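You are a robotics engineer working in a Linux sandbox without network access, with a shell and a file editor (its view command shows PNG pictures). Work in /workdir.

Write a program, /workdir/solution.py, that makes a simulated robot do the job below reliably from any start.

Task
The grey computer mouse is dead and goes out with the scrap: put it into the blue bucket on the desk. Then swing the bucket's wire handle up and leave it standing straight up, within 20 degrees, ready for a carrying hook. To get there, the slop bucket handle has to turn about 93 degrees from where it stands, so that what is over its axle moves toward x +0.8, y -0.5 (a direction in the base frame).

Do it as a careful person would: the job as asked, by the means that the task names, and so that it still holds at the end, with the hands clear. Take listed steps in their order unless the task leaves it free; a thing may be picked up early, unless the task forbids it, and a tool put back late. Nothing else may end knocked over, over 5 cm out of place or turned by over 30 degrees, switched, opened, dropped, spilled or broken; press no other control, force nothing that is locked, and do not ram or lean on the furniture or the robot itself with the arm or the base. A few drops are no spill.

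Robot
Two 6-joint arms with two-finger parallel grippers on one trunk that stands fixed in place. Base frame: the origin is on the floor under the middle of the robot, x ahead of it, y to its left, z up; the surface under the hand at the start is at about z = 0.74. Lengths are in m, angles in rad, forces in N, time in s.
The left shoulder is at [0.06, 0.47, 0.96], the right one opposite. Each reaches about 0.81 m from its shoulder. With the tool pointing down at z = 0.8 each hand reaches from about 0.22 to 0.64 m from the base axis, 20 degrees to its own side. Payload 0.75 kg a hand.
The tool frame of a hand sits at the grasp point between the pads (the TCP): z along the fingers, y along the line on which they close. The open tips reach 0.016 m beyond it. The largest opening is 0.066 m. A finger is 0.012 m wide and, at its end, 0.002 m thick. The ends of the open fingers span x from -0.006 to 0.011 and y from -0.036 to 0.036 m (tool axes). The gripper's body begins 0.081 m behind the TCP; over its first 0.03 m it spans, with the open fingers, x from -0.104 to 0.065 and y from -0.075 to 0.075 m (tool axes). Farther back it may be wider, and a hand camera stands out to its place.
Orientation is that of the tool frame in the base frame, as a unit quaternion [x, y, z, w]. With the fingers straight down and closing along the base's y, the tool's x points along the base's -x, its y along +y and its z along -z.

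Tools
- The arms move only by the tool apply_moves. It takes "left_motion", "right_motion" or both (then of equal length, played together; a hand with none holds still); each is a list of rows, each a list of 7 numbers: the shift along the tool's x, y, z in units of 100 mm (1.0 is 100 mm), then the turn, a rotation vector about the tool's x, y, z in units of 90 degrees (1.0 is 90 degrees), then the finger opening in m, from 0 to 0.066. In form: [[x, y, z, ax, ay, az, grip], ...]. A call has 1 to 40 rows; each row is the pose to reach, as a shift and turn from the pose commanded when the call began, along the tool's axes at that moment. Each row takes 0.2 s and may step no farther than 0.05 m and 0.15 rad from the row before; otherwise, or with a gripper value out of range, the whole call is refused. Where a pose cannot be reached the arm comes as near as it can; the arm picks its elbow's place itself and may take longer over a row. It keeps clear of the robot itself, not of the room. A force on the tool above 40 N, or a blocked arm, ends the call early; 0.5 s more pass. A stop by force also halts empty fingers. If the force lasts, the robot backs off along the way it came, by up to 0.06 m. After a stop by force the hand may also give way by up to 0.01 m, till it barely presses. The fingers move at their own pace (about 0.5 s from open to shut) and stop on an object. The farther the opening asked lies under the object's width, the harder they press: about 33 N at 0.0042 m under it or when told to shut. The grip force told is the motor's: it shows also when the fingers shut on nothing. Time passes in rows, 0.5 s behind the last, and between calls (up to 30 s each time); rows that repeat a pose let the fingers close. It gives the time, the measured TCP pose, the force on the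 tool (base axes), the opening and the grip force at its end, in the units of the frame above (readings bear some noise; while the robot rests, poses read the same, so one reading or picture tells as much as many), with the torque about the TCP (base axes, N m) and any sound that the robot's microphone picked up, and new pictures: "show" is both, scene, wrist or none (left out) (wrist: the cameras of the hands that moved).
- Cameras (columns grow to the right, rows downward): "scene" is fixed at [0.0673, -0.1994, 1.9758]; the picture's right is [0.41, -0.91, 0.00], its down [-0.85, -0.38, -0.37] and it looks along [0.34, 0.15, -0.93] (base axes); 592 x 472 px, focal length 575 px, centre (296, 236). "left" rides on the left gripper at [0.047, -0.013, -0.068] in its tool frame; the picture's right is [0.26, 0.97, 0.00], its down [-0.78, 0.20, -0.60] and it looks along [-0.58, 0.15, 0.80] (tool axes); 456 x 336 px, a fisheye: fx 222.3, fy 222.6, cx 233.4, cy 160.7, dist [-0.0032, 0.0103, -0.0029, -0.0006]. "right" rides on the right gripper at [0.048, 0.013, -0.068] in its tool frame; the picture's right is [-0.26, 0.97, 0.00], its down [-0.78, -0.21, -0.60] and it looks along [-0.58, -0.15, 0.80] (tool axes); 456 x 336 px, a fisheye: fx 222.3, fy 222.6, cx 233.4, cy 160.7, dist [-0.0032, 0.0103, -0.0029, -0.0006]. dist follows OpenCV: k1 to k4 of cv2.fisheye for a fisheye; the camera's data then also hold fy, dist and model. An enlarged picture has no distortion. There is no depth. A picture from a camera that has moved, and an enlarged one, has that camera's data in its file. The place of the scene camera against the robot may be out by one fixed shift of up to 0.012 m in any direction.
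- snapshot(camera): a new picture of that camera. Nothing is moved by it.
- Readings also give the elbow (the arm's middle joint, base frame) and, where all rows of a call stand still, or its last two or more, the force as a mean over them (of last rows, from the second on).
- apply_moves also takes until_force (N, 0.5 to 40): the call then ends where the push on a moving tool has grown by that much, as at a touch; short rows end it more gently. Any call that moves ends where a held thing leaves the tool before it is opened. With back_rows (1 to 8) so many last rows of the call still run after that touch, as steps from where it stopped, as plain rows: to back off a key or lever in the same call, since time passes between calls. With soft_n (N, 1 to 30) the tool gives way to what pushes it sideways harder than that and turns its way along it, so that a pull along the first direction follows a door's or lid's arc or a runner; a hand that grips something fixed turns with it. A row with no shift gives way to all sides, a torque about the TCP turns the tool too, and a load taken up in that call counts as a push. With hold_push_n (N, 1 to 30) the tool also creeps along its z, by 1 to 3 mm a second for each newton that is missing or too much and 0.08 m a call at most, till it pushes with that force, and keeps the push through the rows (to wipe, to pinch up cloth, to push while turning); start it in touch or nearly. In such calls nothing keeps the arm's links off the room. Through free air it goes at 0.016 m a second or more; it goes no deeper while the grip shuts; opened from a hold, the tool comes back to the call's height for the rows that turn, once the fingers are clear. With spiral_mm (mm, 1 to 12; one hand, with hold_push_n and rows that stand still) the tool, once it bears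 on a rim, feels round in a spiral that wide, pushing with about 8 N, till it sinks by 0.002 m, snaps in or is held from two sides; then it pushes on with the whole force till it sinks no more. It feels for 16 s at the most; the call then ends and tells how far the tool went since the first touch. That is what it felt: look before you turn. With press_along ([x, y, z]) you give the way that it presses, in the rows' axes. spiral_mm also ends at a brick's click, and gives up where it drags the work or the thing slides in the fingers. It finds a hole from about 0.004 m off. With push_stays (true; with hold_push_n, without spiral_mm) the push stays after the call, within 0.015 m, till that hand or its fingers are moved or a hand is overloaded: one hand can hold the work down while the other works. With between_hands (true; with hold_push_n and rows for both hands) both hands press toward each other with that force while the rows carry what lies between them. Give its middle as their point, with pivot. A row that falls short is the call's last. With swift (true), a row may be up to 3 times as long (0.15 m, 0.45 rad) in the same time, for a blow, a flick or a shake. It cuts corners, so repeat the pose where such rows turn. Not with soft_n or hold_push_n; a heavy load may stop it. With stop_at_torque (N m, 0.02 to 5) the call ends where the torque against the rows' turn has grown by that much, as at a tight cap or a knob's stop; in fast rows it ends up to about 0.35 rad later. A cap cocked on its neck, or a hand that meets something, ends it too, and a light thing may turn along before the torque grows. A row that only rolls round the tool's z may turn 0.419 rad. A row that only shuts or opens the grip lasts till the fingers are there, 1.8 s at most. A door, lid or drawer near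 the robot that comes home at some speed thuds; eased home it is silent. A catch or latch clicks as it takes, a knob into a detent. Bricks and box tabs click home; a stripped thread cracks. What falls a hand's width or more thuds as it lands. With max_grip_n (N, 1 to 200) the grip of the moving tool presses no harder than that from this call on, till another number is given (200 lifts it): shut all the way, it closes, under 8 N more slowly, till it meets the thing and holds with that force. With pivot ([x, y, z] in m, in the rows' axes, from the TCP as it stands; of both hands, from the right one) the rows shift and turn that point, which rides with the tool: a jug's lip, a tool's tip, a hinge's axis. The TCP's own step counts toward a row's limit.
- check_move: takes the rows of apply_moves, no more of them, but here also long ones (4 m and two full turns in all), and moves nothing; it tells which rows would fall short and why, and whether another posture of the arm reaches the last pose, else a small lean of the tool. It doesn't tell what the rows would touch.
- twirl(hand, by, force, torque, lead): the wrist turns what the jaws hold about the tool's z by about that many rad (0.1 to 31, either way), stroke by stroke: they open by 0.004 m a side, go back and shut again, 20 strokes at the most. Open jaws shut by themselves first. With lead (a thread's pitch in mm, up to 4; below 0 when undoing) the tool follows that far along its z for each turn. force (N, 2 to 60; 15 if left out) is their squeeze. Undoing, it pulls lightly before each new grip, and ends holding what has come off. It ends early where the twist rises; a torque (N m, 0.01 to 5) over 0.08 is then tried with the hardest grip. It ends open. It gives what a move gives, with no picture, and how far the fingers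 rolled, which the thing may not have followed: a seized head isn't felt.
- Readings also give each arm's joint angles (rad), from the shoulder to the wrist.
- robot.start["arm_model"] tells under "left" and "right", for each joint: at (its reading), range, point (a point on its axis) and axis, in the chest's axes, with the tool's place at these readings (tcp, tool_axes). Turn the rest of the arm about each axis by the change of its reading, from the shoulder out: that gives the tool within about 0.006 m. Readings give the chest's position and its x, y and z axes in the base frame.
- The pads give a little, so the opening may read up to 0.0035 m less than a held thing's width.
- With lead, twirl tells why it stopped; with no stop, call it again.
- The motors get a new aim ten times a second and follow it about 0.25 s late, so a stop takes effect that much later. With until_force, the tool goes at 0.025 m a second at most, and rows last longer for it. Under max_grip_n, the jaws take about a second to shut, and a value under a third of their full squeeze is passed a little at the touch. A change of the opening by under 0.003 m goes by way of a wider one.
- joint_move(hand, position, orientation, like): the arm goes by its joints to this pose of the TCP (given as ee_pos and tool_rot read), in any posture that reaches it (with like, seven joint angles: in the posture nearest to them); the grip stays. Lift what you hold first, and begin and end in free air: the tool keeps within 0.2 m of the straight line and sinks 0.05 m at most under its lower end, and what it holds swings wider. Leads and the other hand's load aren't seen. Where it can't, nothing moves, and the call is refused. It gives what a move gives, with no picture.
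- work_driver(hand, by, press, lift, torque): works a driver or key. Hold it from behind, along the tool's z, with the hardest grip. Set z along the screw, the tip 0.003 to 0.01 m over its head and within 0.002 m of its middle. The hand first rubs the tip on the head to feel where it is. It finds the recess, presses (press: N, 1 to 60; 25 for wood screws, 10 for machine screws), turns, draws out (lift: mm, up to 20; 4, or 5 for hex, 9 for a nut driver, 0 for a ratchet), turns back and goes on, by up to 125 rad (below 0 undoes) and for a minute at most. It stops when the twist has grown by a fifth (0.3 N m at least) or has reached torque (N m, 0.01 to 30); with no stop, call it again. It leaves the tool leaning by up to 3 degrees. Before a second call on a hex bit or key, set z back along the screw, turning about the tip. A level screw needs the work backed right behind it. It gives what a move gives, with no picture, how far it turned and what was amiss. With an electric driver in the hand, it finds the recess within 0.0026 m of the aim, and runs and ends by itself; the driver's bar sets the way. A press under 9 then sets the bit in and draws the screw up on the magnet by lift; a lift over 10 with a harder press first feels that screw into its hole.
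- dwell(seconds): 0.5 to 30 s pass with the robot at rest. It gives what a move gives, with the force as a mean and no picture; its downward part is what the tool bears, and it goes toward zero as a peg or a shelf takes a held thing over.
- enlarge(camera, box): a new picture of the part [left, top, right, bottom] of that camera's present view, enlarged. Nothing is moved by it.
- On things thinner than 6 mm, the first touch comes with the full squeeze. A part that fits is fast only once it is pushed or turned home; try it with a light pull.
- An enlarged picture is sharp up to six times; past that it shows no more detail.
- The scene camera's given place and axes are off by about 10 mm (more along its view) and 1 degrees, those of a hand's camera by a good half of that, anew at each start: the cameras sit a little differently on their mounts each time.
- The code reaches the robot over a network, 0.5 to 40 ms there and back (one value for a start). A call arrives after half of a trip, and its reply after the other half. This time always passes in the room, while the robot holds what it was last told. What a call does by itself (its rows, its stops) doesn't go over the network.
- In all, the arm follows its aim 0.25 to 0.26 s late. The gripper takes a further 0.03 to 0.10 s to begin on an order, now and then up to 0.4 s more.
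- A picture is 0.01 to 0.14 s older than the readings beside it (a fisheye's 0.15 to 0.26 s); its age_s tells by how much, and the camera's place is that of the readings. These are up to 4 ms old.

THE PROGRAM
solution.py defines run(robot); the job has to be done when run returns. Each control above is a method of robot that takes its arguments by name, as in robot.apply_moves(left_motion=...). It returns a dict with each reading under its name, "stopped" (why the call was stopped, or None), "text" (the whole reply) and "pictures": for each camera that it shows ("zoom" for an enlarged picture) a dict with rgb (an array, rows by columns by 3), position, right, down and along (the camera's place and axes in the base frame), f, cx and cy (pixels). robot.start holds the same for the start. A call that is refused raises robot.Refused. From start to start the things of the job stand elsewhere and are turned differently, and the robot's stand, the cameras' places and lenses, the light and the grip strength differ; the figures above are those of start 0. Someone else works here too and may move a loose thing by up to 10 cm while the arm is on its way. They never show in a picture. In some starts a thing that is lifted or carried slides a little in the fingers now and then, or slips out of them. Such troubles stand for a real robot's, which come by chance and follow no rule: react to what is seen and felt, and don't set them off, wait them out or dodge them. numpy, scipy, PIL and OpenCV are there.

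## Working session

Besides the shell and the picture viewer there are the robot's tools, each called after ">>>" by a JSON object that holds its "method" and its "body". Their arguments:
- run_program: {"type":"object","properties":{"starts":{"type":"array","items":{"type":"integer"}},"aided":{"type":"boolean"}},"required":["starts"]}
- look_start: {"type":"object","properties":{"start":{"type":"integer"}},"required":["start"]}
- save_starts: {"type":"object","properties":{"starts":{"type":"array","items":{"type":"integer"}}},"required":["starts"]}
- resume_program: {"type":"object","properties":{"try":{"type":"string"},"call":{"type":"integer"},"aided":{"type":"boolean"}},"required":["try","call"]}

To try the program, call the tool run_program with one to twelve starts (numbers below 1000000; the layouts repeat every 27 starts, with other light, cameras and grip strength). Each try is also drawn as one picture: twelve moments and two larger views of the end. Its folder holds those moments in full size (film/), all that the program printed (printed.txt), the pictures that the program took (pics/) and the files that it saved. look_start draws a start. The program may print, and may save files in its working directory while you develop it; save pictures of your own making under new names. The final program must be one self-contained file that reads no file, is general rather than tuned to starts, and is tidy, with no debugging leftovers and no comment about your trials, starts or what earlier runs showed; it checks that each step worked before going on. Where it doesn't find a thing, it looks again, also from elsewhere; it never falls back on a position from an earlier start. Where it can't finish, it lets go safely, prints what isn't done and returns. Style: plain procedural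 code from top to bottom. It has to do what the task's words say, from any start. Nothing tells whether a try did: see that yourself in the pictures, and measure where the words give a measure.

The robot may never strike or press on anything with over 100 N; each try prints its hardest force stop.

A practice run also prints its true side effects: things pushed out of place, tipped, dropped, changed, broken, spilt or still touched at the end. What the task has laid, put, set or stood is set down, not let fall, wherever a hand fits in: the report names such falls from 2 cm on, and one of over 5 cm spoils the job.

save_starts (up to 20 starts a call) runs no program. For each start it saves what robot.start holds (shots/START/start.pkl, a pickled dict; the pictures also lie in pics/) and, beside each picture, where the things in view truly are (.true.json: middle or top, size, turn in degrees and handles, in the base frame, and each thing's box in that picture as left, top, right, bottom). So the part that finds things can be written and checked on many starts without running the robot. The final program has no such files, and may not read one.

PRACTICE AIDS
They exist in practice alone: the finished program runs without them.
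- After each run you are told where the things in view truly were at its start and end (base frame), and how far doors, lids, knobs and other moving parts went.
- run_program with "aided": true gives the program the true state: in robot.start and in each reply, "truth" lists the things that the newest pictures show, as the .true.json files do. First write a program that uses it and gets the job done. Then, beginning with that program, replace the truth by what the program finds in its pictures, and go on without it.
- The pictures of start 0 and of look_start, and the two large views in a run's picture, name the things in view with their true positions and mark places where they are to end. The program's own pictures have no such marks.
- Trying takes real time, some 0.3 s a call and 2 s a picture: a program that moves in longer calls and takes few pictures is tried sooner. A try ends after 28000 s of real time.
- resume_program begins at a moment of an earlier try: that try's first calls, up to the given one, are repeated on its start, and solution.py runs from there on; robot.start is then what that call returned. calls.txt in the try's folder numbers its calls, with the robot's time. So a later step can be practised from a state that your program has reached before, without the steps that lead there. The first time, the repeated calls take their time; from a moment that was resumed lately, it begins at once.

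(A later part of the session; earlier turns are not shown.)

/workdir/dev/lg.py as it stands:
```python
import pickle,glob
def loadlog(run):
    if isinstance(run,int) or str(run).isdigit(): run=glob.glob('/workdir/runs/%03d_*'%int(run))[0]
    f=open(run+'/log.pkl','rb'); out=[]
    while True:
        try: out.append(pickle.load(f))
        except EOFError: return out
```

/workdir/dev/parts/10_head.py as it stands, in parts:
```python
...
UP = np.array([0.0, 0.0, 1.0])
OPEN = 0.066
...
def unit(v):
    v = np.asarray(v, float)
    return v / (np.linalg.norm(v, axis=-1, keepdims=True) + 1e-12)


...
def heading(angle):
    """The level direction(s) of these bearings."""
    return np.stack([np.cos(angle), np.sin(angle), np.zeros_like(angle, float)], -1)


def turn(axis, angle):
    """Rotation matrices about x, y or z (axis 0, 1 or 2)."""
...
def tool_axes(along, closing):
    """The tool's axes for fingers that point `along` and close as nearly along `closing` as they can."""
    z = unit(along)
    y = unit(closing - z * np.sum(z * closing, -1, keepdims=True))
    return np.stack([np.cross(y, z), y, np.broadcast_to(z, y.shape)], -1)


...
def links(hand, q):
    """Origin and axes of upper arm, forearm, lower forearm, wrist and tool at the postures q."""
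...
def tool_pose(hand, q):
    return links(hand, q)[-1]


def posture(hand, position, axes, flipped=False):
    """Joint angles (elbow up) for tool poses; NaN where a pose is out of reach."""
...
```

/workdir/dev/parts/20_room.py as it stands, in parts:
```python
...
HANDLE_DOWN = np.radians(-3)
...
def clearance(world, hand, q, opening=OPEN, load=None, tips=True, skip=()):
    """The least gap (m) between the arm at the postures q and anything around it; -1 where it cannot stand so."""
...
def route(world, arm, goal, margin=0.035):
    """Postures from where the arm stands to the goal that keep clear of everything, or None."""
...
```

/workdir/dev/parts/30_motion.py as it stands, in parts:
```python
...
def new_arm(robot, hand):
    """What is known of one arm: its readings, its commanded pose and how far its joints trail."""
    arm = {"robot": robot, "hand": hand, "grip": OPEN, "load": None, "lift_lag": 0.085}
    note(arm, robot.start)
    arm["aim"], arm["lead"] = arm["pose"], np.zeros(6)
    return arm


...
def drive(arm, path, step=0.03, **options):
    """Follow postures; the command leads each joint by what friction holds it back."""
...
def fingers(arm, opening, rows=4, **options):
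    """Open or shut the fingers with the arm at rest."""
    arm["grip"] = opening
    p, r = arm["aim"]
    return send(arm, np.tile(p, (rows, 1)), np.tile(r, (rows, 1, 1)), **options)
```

>>> {"method": "run_program", "body": {"starts": [22,20,25], "aided": true}}

```text
start 22: the program ran to its end; ended at 151 s after 77 calls; force stops 0; side effects: mouse is still touched; picture: runs/010_start22/film.png
truly, at the start (base frame, m): grey mouse middle [0.484, -0.402, 0.762], turned -118.0 degrees; slop bucket middle [0.444, 0.073, 0.872], turned 133.0 degrees; slop bucket handle middle [0.541, 0.163, 0.978], turned to 93.0 degrees (shut 93.0, open -93.0); grey headphones middle [0.52, -0.685, 1.121], turned -90.0 degrees; computer music button middle [0.376, 0.469, 0.788], slid to -0.0 (shut 0.0, open 0.003); computer backup button middle [0.376, 0.511, 0.788], slid to -0.0 (shut 0.0, open 0.003); computer write button middle [0.376, 0.553, 0.788], slid to -0.0 (shut 0.0, open 0.003); white memory card middle [0.29, 0.41, 0.759], turned -90.0 degrees; green memory card middle [0.27, 0.41, 0.759], turned -90.0 degrees; blue memory card middle [0.21, 0.41, 0.759], turned -90.0 degrees; computer middle [0.45, 0.51, 0.785], turned -90.0 degrees; memory card rack middle [0.25, 0.41, 0.747], turned -90.0 degrees
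truly, at the end (base frame, m): grey mouse middle [0.403, -0.293, 1.082], turned 47.0 degrees; slop bucket middle [0.444, 0.073, 0.872], turned 133.0 degrees; slop bucket handle middle [0.541, 0.163, 0.978], turned to 93.0 degrees (shut 93.0, open -93.0); mouse mat middle [0.417, -0.3, 0.741], turned 180.0 degrees; computer music button middle [0.376, 0.469, 0.788], slid to -0.0 (shut 0.0, open 0.003); computer backup button middle [0.376, 0.511, 0.788], slid to -0.0 (shut 0.0, open 0.003); computer write button middle [0.376, 0.553, 0.788], slid to -0.0 (shut 0.0, open 0.003); white memory card middle [0.29, 0.41, 0.759], turned -90.0 degrees; green memory card middle [0.27, 0.41, 0.759], turned -90.0 degrees; blue memory card middle [0.21, 0.41, 0.759], turned -90.0 degrees; computer middle [0.45, 0.51, 0.785], turned -90.0 degrees; memory card rack middle [0.25, 0.41, 0.747], turned -90.0 degrees
truly, parts that move: slop bucket handle turns from 93 (shut) to -93 (open) degrees: 93 at the start, 93 to 93 on the way, 93 at the end; computer music button slides from 0 (shut) to 3 (open) mm: -0 at the start, -0 to -0 on the way, -0 at the end; computer backup button slides from 0 (shut) to 3 (open) mm: -0 at the start, -0 to -0 on the way, -0 at the end; computer write button slides from 0 (shut) to 3 (open) mm: -0 at the start, -0 to -0 on the way, -0 at the end; channel one fader slides from 0 (shut) to 55 (open) mm: -0 at the start, -0 to -0 on the way, -0 at the end; curved monitor power switch turns from 0 (shut) to 24 (open) degrees: 24 at the start, 24 to 24 on the way, 24 at the end; computer power button slides from 0 (shut) to 3 (open) mm: -0 at the start, -0 to -0 on the way, -0 at the end; inkjet scanner output flap turns from 0 (shut) to 62 (open) degrees: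 -0 at the start, -0 to -0 on the way, -0 at the end

start 20: the program ran to its end; ended at 150 s after 77 calls; force stops 0; side effects: mouse is still touched; picture: runs/010_start20/film.png
truly, at the start (base frame, m): grey mouse middle [0.48, -0.302, 0.762], turned -118.0 degrees; slop bucket middle [0.465, 0.134, 0.872], turned -18.0 degrees; slop bucket handle middle [0.424, 0.008, 0.978], turned to 93.0 degrees (shut 93.0, open -93.0); grey headphones middle [0.52, -0.585, 1.121], turned -90.0 degrees; computer music button middle [0.376, 0.569, 0.788], slid to -0.0 (shut 0.0, open 0.003); computer backup button middle [0.376, 0.611, 0.788], slid to -0.0 (shut 0.0, open 0.003); blue memory card middle [0.21, 0.51, 0.759], turned -90.0 degrees; memory card rack middle [0.25, 0.51, 0.747], turned -90.0 degrees; computer write button middle [0.376, 0.653, 0.788], slid to -0.0 (shut 0.0, open 0.003); computer middle [0.45, 0.61, 0.785], turned -90.0 degrees; computer power button middle [0.376, 0.695, 0.788], slid to -0.0 (shut 0.0, open 0.003)
truly, at the end (base frame, m): grey mouse middle [0.489, -0.395, 0.819], turned 96.0 degrees; slop bucket middle [0.465, 0.134, 0.872], turned -18.0 degrees; slop bucket handle middle [0.424, 0.008, 0.978], turned to 93.0 degrees (shut 93.0, open -93.0); mouse mat middle [0.413, -0.2, 0.741], turned 180.0 degrees; remote control pod middle [0.635, -0.525, 0.848], turned -110.0 degrees; grey headphones middle [0.52, -0.585, 1.121], turned -90.0 degrees; channel one fader middle [0.492, -0.755, 0.802], slid to -0.0 (shut 0.0, open 0.055); channel one pan knob middle [0.58, -0.755, 0.822], turned to 120.0 degrees (shut 0.0, open 240.0); computer music button middle [0.376, 0.569, 0.788], slid to -0.0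 (shut 0.0, open 0.003); channel two fader middle [0.492, -0.785, 0.802], slid to -0.0 (shut 0.0, open 0.055); computer backup button middle [0.376, 0.611, 0.788], slid to -0.0 (shut 0.0, open 0.003); blue memory card middle [0.21, 0.51, 0.759], turned -90.0 degrees; channel two pan knob middle [0.58, -0.785, 0.822], turned to 120.0 degrees (shut 0.0, open 240.0); memory card rack middle [0.25, 0.51, 0.747], turned -90.0 degrees; computer write button middle [0.376, 0.653, 0.788], slid to -0.0 (shut 0.0, open 0.003); channel three fader middle [0.508, -0.815, 0.805], slid to 0.017 (shut 0.0, open 0.055)
truly, parts that move: slop bucket handle turns from 93 (shut) to -93 (open) degrees: 93 at the start, 93 to 93 on the way, 93 at the end; computer music button slides from 0 (shut) to 3 (open) mm: -0 at the start, -0 to -0 on the way, -0 at the end; computer backup button slides from 0 (shut) to 3 (open) mm: -0 at the start, -0 to -0 on the way, -0 at the end; computer write button slides from 0 (shut) to 3 (open) mm: -0 at the start, -0 to -0 on the way, -0 at the end; computer power button slides from 0 (shut) to 3 (open) mm: -0 at the start, -0 to -0 on the way, -0 at the end; curved monitor power switch turns from 0 (shut) to 24 (open) degrees: 24 at the start, 24 to 24 on the way, 24 at the end; channel one pan knob turns from 0 (shut) to 240 (open) degrees: 120 at the start, 120 to 120 on the way, 120 at the end; channel one fader slides from 0 (shut) to 55 (open) mm: -0 at the start, -0 to -0 on the way, -0 at the end

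start 25: the program ran to its end; ended at 139 s after 71 calls; force stops 0; side effects: none; picture: runs/010_start25/film.png
truly, at the start (base frame, m): grey mouse middle [0.479, -0.402, 0.762], turned -118.0 degrees; slop bucket middle [0.459, 0.029, 0.872], turned -88.0 degrees; slop bucket handle middle [0.326, 0.025, 0.978], turned to 93.0 degrees (shut 93.0, open -93.0); grey headphones middle [0.52, -0.685, 1.121], turned -90.0 degrees; computer music button middle [0.376, 0.469, 0.788], slid to -0.0 (shut 0.0, open 0.003); computer backup button middle [0.376, 0.511, 0.788], slid to -0.0 (shut 0.0, open 0.003); computer write button middle [0.376, 0.553, 0.788], slid to -0.0 (shut 0.0, open 0.003); inkjet scanner output flap middle [0.573, -0.502, 1.446], turned to -0.0 degrees (shut 0.0, open 62.0); black memory card middle [0.25, 0.41, 0.759], turned -90.0 degrees; red memory card middle [0.23, 0.41, 0.759], turned -90.0 degrees; blue memory card middle [0.21, 0.41, 0.759], turned -90.0 degrees; computer middle [0.45, 0.51, 0.785], turned -90.0 degrees; memory card rack middle [0.25, 0.41, 0.747], turned -90.0 degrees
truly, at the end (base frame, m): grey mouse middle [0.247, -0.342, 0.759], turned -82.0 degrees; slop bucket middle [0.459, 0.029, 0.872], turned -88.0 degrees; slop bucket handle middle [0.326, 0.025, 0.978], turned to 93.0 degrees (shut 93.0, open -93.0); mouse mat middle [0.412, -0.3, 0.741], turned -180.0 degrees; computer music button middle [0.376, 0.469, 0.788], slid to -0.0 (shut 0.0, open 0.003); computer backup button middle [0.376, 0.511, 0.788], slid to -0.0 (shut 0.0, open 0.003); computer write button middle [0.376, 0.553, 0.788], slid to -0.0 (shut 0.0, open 0.003); remote control pod middle [0.634, -0.625, 0.848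], turned -110.0 degrees; black memory card middle [0.25, 0.41, 0.759], turned -90.0 degrees; red memory card middle [0.23, 0.41, 0.759], turned -90.0 degrees; grey headphones middle [0.52, -0.685, 1.121], turned -90.0 degrees; blue memory card middle [0.21, 0.41, 0.759], turned -90.0 degrees; computer middle [0.45, 0.51, 0.785], turned -90.0 degrees; memory card rack middle [0.25, 0.41, 0.747], turned -90.0 degrees; mirror desk clock middle [0.682, -0.616, 0.76], turned -90.0 degrees
truly, parts that move: slop bucket handle turns from 93 (shut) to -93 (open) degrees: 93 at the start, 93 to 93 on the way, 93 at the end; computer music button slides from 0 (shut) to 3 (open) mm: -0 at the start, -0 to -0 on the way, -0 at the end; computer backup button slides from 0 (shut) to 3 (open) mm: -0 at the start, -0 to -0 on the way, -0 at the end; computer write button slides from 0 (shut) to 3 (open) mm: -0 at the start, -0 to -0 on the way, -0 at the end; inkjet scanner output flap turns from 0 (shut) to 62 (open) degrees: -0 at the start, -0 to -0 on the way, -0 at the end; channel one fader slides from 0 (shut) to 55 (open) mm: -0 at the start, -0 to -0 on the way, -0 at the end; curved monitor power switch turns from 0 (shut) to 24 (open) degrees: 24 at the start, 24 to 24 on the way, 24 at the end; computer power button slides from 0 (shut) to 3 (open) mm: -0 at the start, -0 to -0 on the way, -0 at the end
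```

```bash
cd /workdir; grep '!!' runs/010*/trace.txt | cut -c1-400; cat > dev/errfit.py <<'E'
from feas import *
from lg import loadlog
for run in ('010_start22','010_start20','010_start25'):
    Q=[];M=[];T=[];W=[]
    for n,name,kw,r,st in loadlog('runs/'+run):
        if 'right_joint angles' in r: last=r
        if name=='snapshot':
            t=[t for t in r['truth'] if t['name']=='grey mouse']
            if t and last['right_grip_width']>0.03: Q.append(np.delete(last['right_joint angles'],2)); M.append(t[0]['centre']); T.append((t[0]['tilt'],t[0]['yaw'])); W.append(last['right_grip_width'])
    Q,M,T=map(np.array,(Q,M,T))
    p,A=tool_pose('right',Q)
    loc=np.einsum('nji,nj->ni',A,M-p)*1000
    print(run,len(Q)); print(loc.T.round().astype(int)); print((np.array(W)*1000).round().astype(int))
E
python3 dev/errfit.py
```

```text
runs/010_start25/trace.txt:#70 138.6 drive>send right 17 [0.3823, -0.3312, 0.9365] F [6.2, 7.6, -5.0] w 0.0 !! stopped in row 15 (right hand): the held thing left the tool; the commanded pose is now the measured one
010_start22 37
[[41 44 42 43 43 43 43 43 42 44 43 44 43 43 43 44 43 42 44 45 42 44 42 44 43 44 45 45 45 43 43 42 42 42 44 42 43]
 [-2 -3 -3 -4 -3 -3 -3 -2 -4 -4 -3 -4 -4 -3 -3 -3 -3 -3 -2 -4 -4 -5 -4 -4 -4 -5 -3 -3 -3 -4 -3 -3 -3 -3 -4 -3 -2]
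 [ 7  9  9 10  8  9  9 10  9  9  8  8  8  9 10 10 10  9  8 10  8  9  9  8  7  9  8  8  8  9  8 10  9  8  9  9  9]]
[44 41 41 41 41 41 41 41 42 41 41 41 42 42 42 42 42 42 42 42 42 42 42 42 42 41 41 41 41 41 42 42 42 42 41 42 42]
010_start20 37
[[ 42  46  53  47  49  48  50  49  40  49  56  51  56  46  53  48  44  46  49  47  49  51  39  46  50  64  58  60  51  26  49  29  21  32  50  64  67]
 [ -7  -7  -9   2  -7  -2  -6  -9 -10 -13   3   4  -3   0  -2   4  -1  -4  -5  -6  -2 -10 -14 -12  -1 -12   3  14  17   9  18   4  -7   9  18   0  -8]
 [ 10  10   9  10  11  12   4  12  10   8  14   9   3   8   7  11  12   8  11   9  12   8  16   9  14  14  13  10  11  20  10  19  15  19   7  14   5]]
[42 42 42 41 41 41 41 41 41 41 41 41 41 41 41 41 41 41 41 41 41 41 41 42 42 41 41 42 41 41 42 42 41 41 41 41 41]
010_start25 33
[[42 42 43 42 41 42 41 39 37 36 37 36 37 37 36 37 36 38 32 34 31 33 33 36 40 40 39 35 35 35 41 41 41]
 [-2 -3 -2 -4 -2 -3 -2  0 -2 -3 -2 -4 -2 -2 -3 -3 -4 -2 -3 -2 -3 -5 -5 -3 -4 -4 -4 -5 -4 -3 -5 -6 -4]
 [10 13 16 17 23 24 26 27 35 31 34 34 33 33 32 32 31 33 37 39 42 42 41 41 38 39 38 43 45 45 50 49 49]]
[42 41 41 41 41 41 41 41 41 41 41 41 41 41 41 41 41 41 41 41 41 41 41 41 41 41 41 41 41 41 41 41 41]
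```

```bash
cd /workdir; cat >> dev/errfit.py <<'E'
    def model(x,kind):
        q=Q+x[3:9]
        if kind:
            ls=links('right',Q); com=ls[4][0]-0.1*ls[4][1][...,2]
            axes=[ls[0][1][...,1],ls[1][1][...,1],ls[1][1][...,0],ls[2][1][...,1]]; org=[ls[0][0],ls[1][0],ls[2][0],ls[2][0]]
            tq=np.column_stack([np.sum(np.cross(com-o,-UP)*a,-1) for a,o in zip(axes,org)])
            q=q.copy(); q[:,1:5]+=tq*x[9:13]+np.tanh(tq/0.01)*x[13:17]
        p,A=tool_pose('right',q); return p+A@x[:3],A
    for kind in (0,1):
        s=least_squares(lambda x:np.r_[(model(x,kind)[0]-M)[1:].ravel()*1000,x[3:]/0.1],np.zeros(17))
        print('  kind',kind,'rms',np.sqrt(np.mean(s.fun[:-14]**2)).round(1),np.degrees(s.x[3:9]).round(1),s.x[9:])
    A=model(s.x,1)[1]; n=A[0].T@UP
    print('  tilt err raw',(np.degrees(np.arccos((tool_pose('right',Q)[1]@(tool_pose('right',Q)[1][0].T@UP))[:,2].clip(-1,1)))-T[:,0]).round().astype(int))
    print('  tilt err fit',(np.degrees(np.arccos((A@n)[:,2].clip(-1,1)))-T[:,0]).round().astype(int))
E
python3 dev/errfit.py | grep -E 'kind|tilt|start'
```

```text
010_start22 37
  kind 0 rms 0.5 [ 0.2 -0.   0.1 -0.2 -0.3 -0. ] [0. 0. 0. 0. 0. 0. 0. 0.]
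  kind 1 rms 0.5 [ 0.2 -0.1  0.1 -0.1 -0.3  0. ] [ 0.007 -0.011 -0.038  0.028 -0.001  0.002  0.001 -0.001]
  tilt err raw [ 0  0 -1  0 -1 -1  1 -1  0  0  1  0 -1  0 -1  0 -1  1 -1 -1  0  0 -1 -1  0 -1 -1  0 -1 -1 -1 -1 -1 -1  0 -1  1]
  tilt err fit [ 0  0 -1 -1 -1 -1  1 -1  0 -1  1  0 -1  0 -1  0 -1  1 -1 -1  0  0 -1 -1  0 -1 -1 -1 -1  0 -1 -1 -1  0  0 -1  1]
010_start20 37
  kind 0 rms 2.1 [ 0.1  1.  -1.7 -2.   2.9 -0. ] [0. 0. 0. 0. 0. 0. 0. 0.]
  kind 1 rms 1.7 [ 0.   1.3 -1.7 -2.   3.  -0. ] [-0.06   0.1   -0.    -0.221  0.022 -0.029 -0.004  0.007]
  tilt err raw [ 0 -1  2  0  5  3 -5  2  1  1 -5 -5 -5 -3 -4 -5 -5 -6 -1 -1  1 -2 -1  2 -2 -3 -4 -5 -3  1 -3 -4 -2 -3  1 -2 -2]
  tilt err fit [ 0  0  0 -1  1  0 -1  0  0  1  1 -2  0  0  0  0 -1 -1 -1  1  0  0 -1 -1  0  1  0 -1  0  0 -1  0  0 -1 -1  1  0]
010_start25 33
  kind 0 rms 5.2 [-0.9  0.1 -0.1  0.9  0.4 -0. ] [0. 0. 0. 0. 0. 0. 0. 0.]
  kind 1 rms 5.0 [-0.9  0.9  0.3  0.9  0.4  0. ] [-0.076 -0.05  -0.264  0.086  0.016  0.006  0.007 -0.002]
  tilt err raw [  0  -2  -5 -13  -7 -19  14  12  12 -24  16  -1 -29 -19 -20 -13 -30 -27 -19  21  -2 -31 -39 -27 -34 -34 -33  -7 -27 -28 -42 -22 -25]
  tilt err fit [  0  -1  -5 -10  -8 -17  13  11  12 -22  15  -1 -28 -19 -19 -12 -28 -28 -18  20  -4 -31 -39 -26 -34 -34 -32  -8 -28 -29 -42 -23 -26]
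```

```bash
cd /workdir
python3 - <<'E'
import sys; sys.path.insert(0,'dev')
from lg import loadlog
for run in ('010_start22','010_start20','010_start25'):
    print([r['right_gripper_force'] for n,name,kw,r,st in loadlog('runs/'+run) if 'right_gripper_force' in r][3:12])
E
cat > dev/p9.py <<'E'
def run(robot):
    R=new_arm(robot,'right'); L=new_arm(robot,'left')
    th=robot.truth; t=th['grey mouse']; b=th['slop bucket']
    m=np.array(t['centre']); yaw=np.radians(t['yaw']+90)
    w=dict(desk=np.array(th['grey headphones']['centre'][:2])-[0.52,-0.685],bucket=np.array(b['centre'][:2]),bearing=np.radians(b['yaw']-90),lift=HANDLE_DOWN,mouse=(np.r_[m[:2],0.743],turn(2,yaw)),left=L,right=R)
    for name,hw in (('grey mouse',50),('slop bucket',135)):
        bx=th[name]['box'] if name!='x' else 0
        c=robot.start['pictures']['scene']; d=np.array(th[name]['centre'])+(0 if hw==50 else 0.1*UP)-c['position']
        u=c['cx']+c['f']*(d@c['right'])/(d@c['along']); v=c['cy']+c['f']*(d@c['down'])/(d@c['along'])
        robot.enlarge(camera='scene',box=[max(0,int(u-hw)),max(0,int(v-hw*0.8)),min(592,int(u+hw)),min(472,int(v+hw*0.8))])
    def view(arm,target,sight,dist,rolls=np.radians(np.arange(0,360,15))):
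        h=arm['hand']; cam=np.array([0.047,0.012 if h=='right' else -0.012,-0.068]); ray=unit([-0.3,0,0.95])
        B=tool_axes(ray,np.array([0,1.,0])); A=tool_axes(unit(sight),heading(0.3))@turn(2,rolls)@B.T
        P=target-unit(sight)*dist-A@cam
        q=np.vstack([posture(h,P,A,False),posture(h,P,A,True)]); g=clearance(w,h,q)
        cost=np.where((g>0.025)&(np.abs(q[:,4])>0.25),np.abs(q-arm['q']).sum(1),1e9); k=np.nanargmin(cost)
        if cost[k]>1e8: dbg('no view',sight); return
        path=route(w,arm,q[k])
        if path is None: dbg('no route'); return
        drive(arm,path); robot.dwell(seconds=0.5); robot.snapshot(camera=h); return True
    def dirn(az,tilt): return heading(np.radians(az))*np.sin(np.radians(tilt))-UP*np.cos(np.radians(tilt))
    for az,tl in ((0,0),(-28,50),(62,50),(62,68),(-118,50),(-118,66),(152,30),(152,55),(110,45),(-70,40)):
        if view(R,m,dirn(az,tl),0.19): robot.enlarge(camera='right',box=[125,0,325,180])
    for op in (0.066,0.03):
        if op==0.066: drive(R,route(w,R,posture('right',np.array([0.35,-0.29,0.79]),tool_axes(-UP,np.array([0,1.,0])))))
        fingers(R,op); robot.snapshot(camera='right'); robot.enlarge(camera='right',box=[70,90,250,290]); robot.enlarge(camera='right',box=[240,70,420,270])
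    fingers(R,OPEN)
    B=np.r_[w['bucket'],0.95]
    for az,tl,d in ((70,70,0.4),(70,40,0.35),(90,95,0.33)):
        if view(R,B,dirn(az,tl),d): robot.enlarge(camera='right',box=[90,0,360,240])
    drive(R,route(w,R,np.array([0,-0.335,1.583,0,1.9,0])))
    for az,tl,d in ((-45,45,0.38),(-45,20,0.3),(-90,70,0.36),(-20,60,0.33)):
        if view(L,B,dirn(az,tl),d): robot.enlarge(camera='left',box=[100,0,370,240])
E
cat dev/parts/10_head.py dev/parts/20_room.py dev/parts/30_motion.py dev/p9.py dev/spy.py > solution.py
```

```text
[32.3, 32.4, 32.5, 32.5, 32.1, 32.5, 32.4, 32.8, 32.1]
[31.2, 31.4, 31.8, 31.2, 30.9, 31.0, 31.5, 31.6, 31.3]
[31.5, 30.4, 28.9, 29.1, 28.5, 28.6, 28.2, 28.9, 28.5]
```

>>> {"method": "run_program", "body": {"starts": [22], "aided": true}}

```text
start 22: the program crashed; ended at 0 s after 0 calls; force stops 0; side effects: none; picture: runs/011_start22/film.png
truly, at the start (base frame, m): grey mouse middle [0.484, -0.402, 0.762], turned -118.0 degrees; slop bucket middle [0.444, 0.073, 0.872], turned 133.0 degrees; slop bucket handle middle [0.541, 0.163, 0.978], turned to 93.0 degrees (shut 93.0, open -93.0); grey headphones middle [0.52, -0.685, 1.121], turned -90.0 degrees; computer music button middle [0.376, 0.469, 0.788], slid to -0.0 (shut 0.0, open 0.003); computer backup button middle [0.376, 0.511, 0.788], slid to -0.0 (shut 0.0, open 0.003); computer write button middle [0.376, 0.553, 0.788], slid to -0.0 (shut 0.0, open 0.003); white memory card middle [0.29, 0.41, 0.759], turned -90.0 degrees; green memory card middle [0.27, 0.41, 0.759], turned -90.0 degrees; blue memory card middle [0.21, 0.41, 0.759], turned -90.0 degrees; computer middle [0.45, 0.51, 0.785], turned -90.0 degrees; memory card rack middle [0.25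, 0.41, 0.747], turned -90.0 degrees
truly, at the end (base frame, m): grey mouse middle [0.484, -0.402, 0.762], turned -118.0 degrees; slop bucket middle [0.444, 0.073, 0.872], turned 133.0 degrees; slop bucket handle middle [0.541, 0.163, 0.978], turned to 93.0 degrees (shut 93.0, open -93.0); grey headphones middle [0.52, -0.685, 1.121], turned -90.0 degrees; computer music button middle [0.376, 0.469, 0.788], slid to -0.0 (shut 0.0, open 0.003); computer backup button middle [0.376, 0.511, 0.788], slid to -0.0 (shut 0.0, open 0.003); computer write button middle [0.376, 0.553, 0.788], slid to -0.0 (shut 0.0, open 0.003); white memory card middle [0.29, 0.41, 0.759], turned -90.0 degrees; green memory card middle [0.27, 0.41, 0.759], turned -90.0 degrees; blue memory card middle [0.21, 0.41, 0.759], turned -90.0 degrees; computer middle [0.45, 0.51, 0.785], turned -90.0 degrees; memory card rack middle [0.25, 0.41, 0.747], turned -90.0 degrees
truly, parts that move: slop bucket handle turns from 93 (shut) to -93 (open) degrees: 93 at the start, 93 to 93 on the way, 93 at the end; computer music button slides from 0 (shut) to 3 (open) mm: -0 at the start, -0 to -0 on the way, -0 at the end; computer backup button slides from 0 (shut) to 3 (open) mm: -0 at the start, -0 to -0 on the way, -0 at the end; computer write button slides from 0 (shut) to 3 (open) mm: -0 at the start, -0 to -0 on the way, -0 at the end
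Traceback (most recent call last):
  File "solution.py", line 472, in run
    _run(SPY)
    ~~~~^^^^^
  File "solution.py", line 415, in run
    bx=th[name]['box'] if name!='x' else 0
       ~~~~~~~~^^^^^^^
KeyError: 'box'
```

```bash
cd /workdir && ls -la . dev dev/parts && cat dev/parts/10_head.py
```

```text
.:
total 56
drwxr-xr-x  7 agent agent  4096 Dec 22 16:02 .
drwxr-xr-x 22 root  root   4096 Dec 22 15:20 ..
drwxr-xr-x  3 agent agent  4096 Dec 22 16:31 dev
drwxr-xr-x  2 agent agent  4096 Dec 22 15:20 pics
drwxr-xr-x 14 agent agent  4096 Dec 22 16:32 runs
drwxr-xr-x 42 agent agent  4096 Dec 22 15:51 shots
-rw-r--r--  1 agent agent 22640 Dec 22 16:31 solution.py
drwxr-xr-x  3 agent agent  4096 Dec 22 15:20 start0

dev:
total 5452
drwxr-xr-x 3 agent agent    4096 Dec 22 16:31 .
drwxr-xr-x 7 agent agent    4096 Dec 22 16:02 ..
-rw-r--r-- 1 agent agent    3463 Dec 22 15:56 base.py
-rw-r--r-- 1 agent agent    1324 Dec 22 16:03 calib.py
-rw-r--r-- 1 agent agent    1718 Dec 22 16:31 errfit.py
-rw-r--r-- 1 agent agent    1971 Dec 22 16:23 feas.py
-rw-r--r-- 1 agent agent    1550 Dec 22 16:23 feas2.py
-rw-r--r-- 1 agent agent     269 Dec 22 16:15 lg.py
-rw-r--r-- 1 agent agent 1514629 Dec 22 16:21 m1.png
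-rw-r--r-- 1 agent agent 3973113 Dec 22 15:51 m2.png
-rw-r--r-- 1 agent agent     798 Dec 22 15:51 mont.py
-rw-r--r-- 1 agent agent    1845 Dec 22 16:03 o2.py
-rw-r--r-- 1 agent agent    2127 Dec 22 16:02 ortho.py
-rw-r--r-- 1 agent agent    1103 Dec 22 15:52 p1.py
-rw-r--r-- 1 agent agent     920 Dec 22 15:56 p2.py
-rw-r--r-- 1 agent agent    1687 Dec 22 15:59 p3.py
-rw-r--r-- 1 agent agent    1435 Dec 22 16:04 p4.py
-rw-r--r-- 1 agent agent    2133 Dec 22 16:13 p5.py
-rw-r--r-- 1 agent agent    1892 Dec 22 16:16 p6.py
-rw-r--r-- 1 agent agent     974 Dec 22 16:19 p7.py
-rw-r--r-- 1 agent agent    1229 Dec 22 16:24 p8.py
-rw-r--r-- 1 agent agent    2611 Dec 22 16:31 p9.py
drwxr-xr-x 2 agent agent    4096 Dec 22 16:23 parts
-rw-r--r-- 1 agent agent    1615 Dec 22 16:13 spy.py
-rw-r--r-- 1 agent agent     747 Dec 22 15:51 summ.py

dev/parts:
total 36
drwxr-xr-x 2 agent agent 4096 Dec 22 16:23 .
drwxr-xr-x 3 agent agent 4096 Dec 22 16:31 ..
-rw-r--r-- 1 agent agent 4749 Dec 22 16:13 10_head.py
-rw-r--r-- 1 agent agent 8652 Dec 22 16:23 20_room.py
-rw-r--r-- 1 agent agent 5013 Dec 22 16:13 30_motion.py
import numpy as np
import cv2
from scipy.optimize import least_squares
from scipy.spatial.transform import Rotation

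UP = np.array([0.0, 0.0, 1.0])
OPEN = 0.066


class Unfinished(Exception):
    """A step could not be done."""


# ---------------------------------------------------------------- geometry

def unit(v):
    v = np.asarray(v, float)
    return v / (np.linalg.norm(v, axis=-1, keepdims=True) + 1e-12)


def wrap(angle):
    return (angle + np.pi) % (2 * np.pi) - np.pi


def heading(angle):
    """The level direction(s) of these bearings."""
    return np.stack([np.cos(angle), np.sin(angle), np.zeros_like(angle, float)], -1)


def turn(axis, angle):
    """Rotation matrices about x, y or z (axis 0, 1 or 2)."""
    i, j = (axis + 1) % 3, (axis + 2) % 3
    m = np.zeros(np.shape(angle) + (3, 3))
    m[..., axis, axis] = 1
    m[..., i, i] = m[..., j, j] = np.cos(angle)
    m[..., j, i] = np.sin(angle)
    m[..., i, j] = -m[..., j, i]
    return m


def spin(vector):
    return Rotation.from_rotvec(vector).as_matrix()


def rotvec(matrix):
    return Rotation.from_matrix(matrix).as_rotvec()


def tool_axes(along, closing):
    """The tool's axes for fingers that point `along` and close as nearly along `closing` as they can."""
    z = unit(along)
    y = unit(closing - z * np.sum(z * closing, -1, keepdims=True))
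    return np.stack([np.cross(y, z), y, np.broadcast_to(z, y.shape)], -1)


# ---------------------------------------------------------------- kinematics

SHOULDER = {"left": np.array([0.06, 0.47, 0.96]), "right": np.array([0.06, -0.47, 0.96])}
JOINT_SIGN = {"left": np.array([-1, 1, 1, -1, 1, -1]), "right": np.ones(6)}
JOINT_LOW = np.array([-3.054, -1.815, 0.035, -3.054, -1.832, -3.054])
JOINT_HIGH = np.array([3.054, 1.221, 3.106, 3.054, 2.199, 3.054])
UPPER_ARM = np.array([0.05955, 0.0, 0.3])
FOREARM = 0.3
HAND = 0.19974
TOOL_IN_WRIST = turn(1, np.pi / 2)


def links(hand, q):
    """Origin and axes of upper arm, forearm, lower forearm, wrist and tool at the postures q."""
    upper = turn(2, q[..., 0]) @ turn(1, q[..., 1])
    fore = upper @ turn(1, q[..., 2] - np.pi / 2)
    lower = fore @ turn(0, q[..., 3])
    wrist = lower @ turn(1, q[..., 4])
    tool = wrist @ turn(0, q[..., 5]) @ TOOL_IN_WRIST
    elbow = SHOULDER[hand] + upper @ UPPER_ARM
    centre = elbow + fore[..., 0] * FOREARM
    return [(np.broadcast_to(SHOULDER[hand], elbow.shape), upper), (elbow, fore), (centre, lower),
            (centre, wrist), (centre + tool[..., 2] * HAND, tool)]


def tool_pose(hand, q):
    return links(hand, q)[-1]


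def posture(hand, position, axes, flipped=False):
    """Joint angles (elbow up) for tool poses; NaN where a pose is out of reach."""
    w = position - axes[..., 2] * HAND - SHOULDER[hand]
    a, d = np.linalg.norm(UPPER_ARM), np.linalg.norm(w, axis=-1)
    rise = np.arctan2(w[..., 2], np.hypot(w[..., 0], w[..., 1]))
    at_shoulder = np.arccos(np.clip((a * a + d * d - FOREARM ** 2) / (2 * a * d), -1, 1))
    dip = np.arccos(np.clip((FOREARM ** 2 + d * d - a * a) / (2 * FOREARM * d), -1, 1)) - rise
    waist = np.arctan2(w[..., 1], w[..., 0])
    shoulder = np.arctan2(UPPER_ARM[2], UPPER_ARM[0]) - rise - at_shoulder
    m = np.swapaxes(turn(2, waist) @ turn(1, dip), -1, -2) @ axes @ TOOL_IN_WRIST.T
    half = np.where(flipped, np.pi, 0.0)
    q = np.stack([waist, shoulder, dip - shoulder + np.pi / 2,
                  wrap(np.arctan2(m[..., 1, 0], -m[..., 2, 0]) + half),
                  np.arccos(np.clip(m[..., 0, 0], -1, 1)) * np.cos(half),
                  wrap(np.arctan2(m[..., 0, 1], m[..., 0, 2]) + half)], -1)
    return np.where((d < a + FOREARM)[..., None], q, np.nan)


def posture_near(hand, position, axes, near):
    """Of the two wrist postures for a pose, the one that continues from `near`."""
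    both = [near + wrap(posture(hand, position, axes, flipped) - near) for flipped in (False, True)]
    first = np.abs(both[0] - near).sum(-1) <= np.abs(both[1] - near).sum(-1)
    return np.where(first[..., None], *both)


def joint_room(q):
    """How far (rad) the postures are from the nearest joint limit or the stretched arm."""
    room = np.minimum(np.minimum(q - JOINT_LOW, JOINT_HIGH - q).min(-1), q[..., 2] - 0.3)
    return np.nan_to_num(room, nan=-1.0)


def straight(hand, q, position, axes, step=0.01):
    """Postures that take the tool from posture q along a straight line to a pose."""
    p0, r0 = tool_pose(hand, q)
    twist = rotvec(axes @ r0.T)
    n = int(max(np.linalg.norm(position - p0) / step, np.linalg.norm(twist) / (5 * step))) + 1
    path = []
    for t in np.arange(1, n + 1) / n:
        q = posture_near(hand, p0 + t * (position - p0), spin(t * twist) @ r0, q)
        path.append(q)
```

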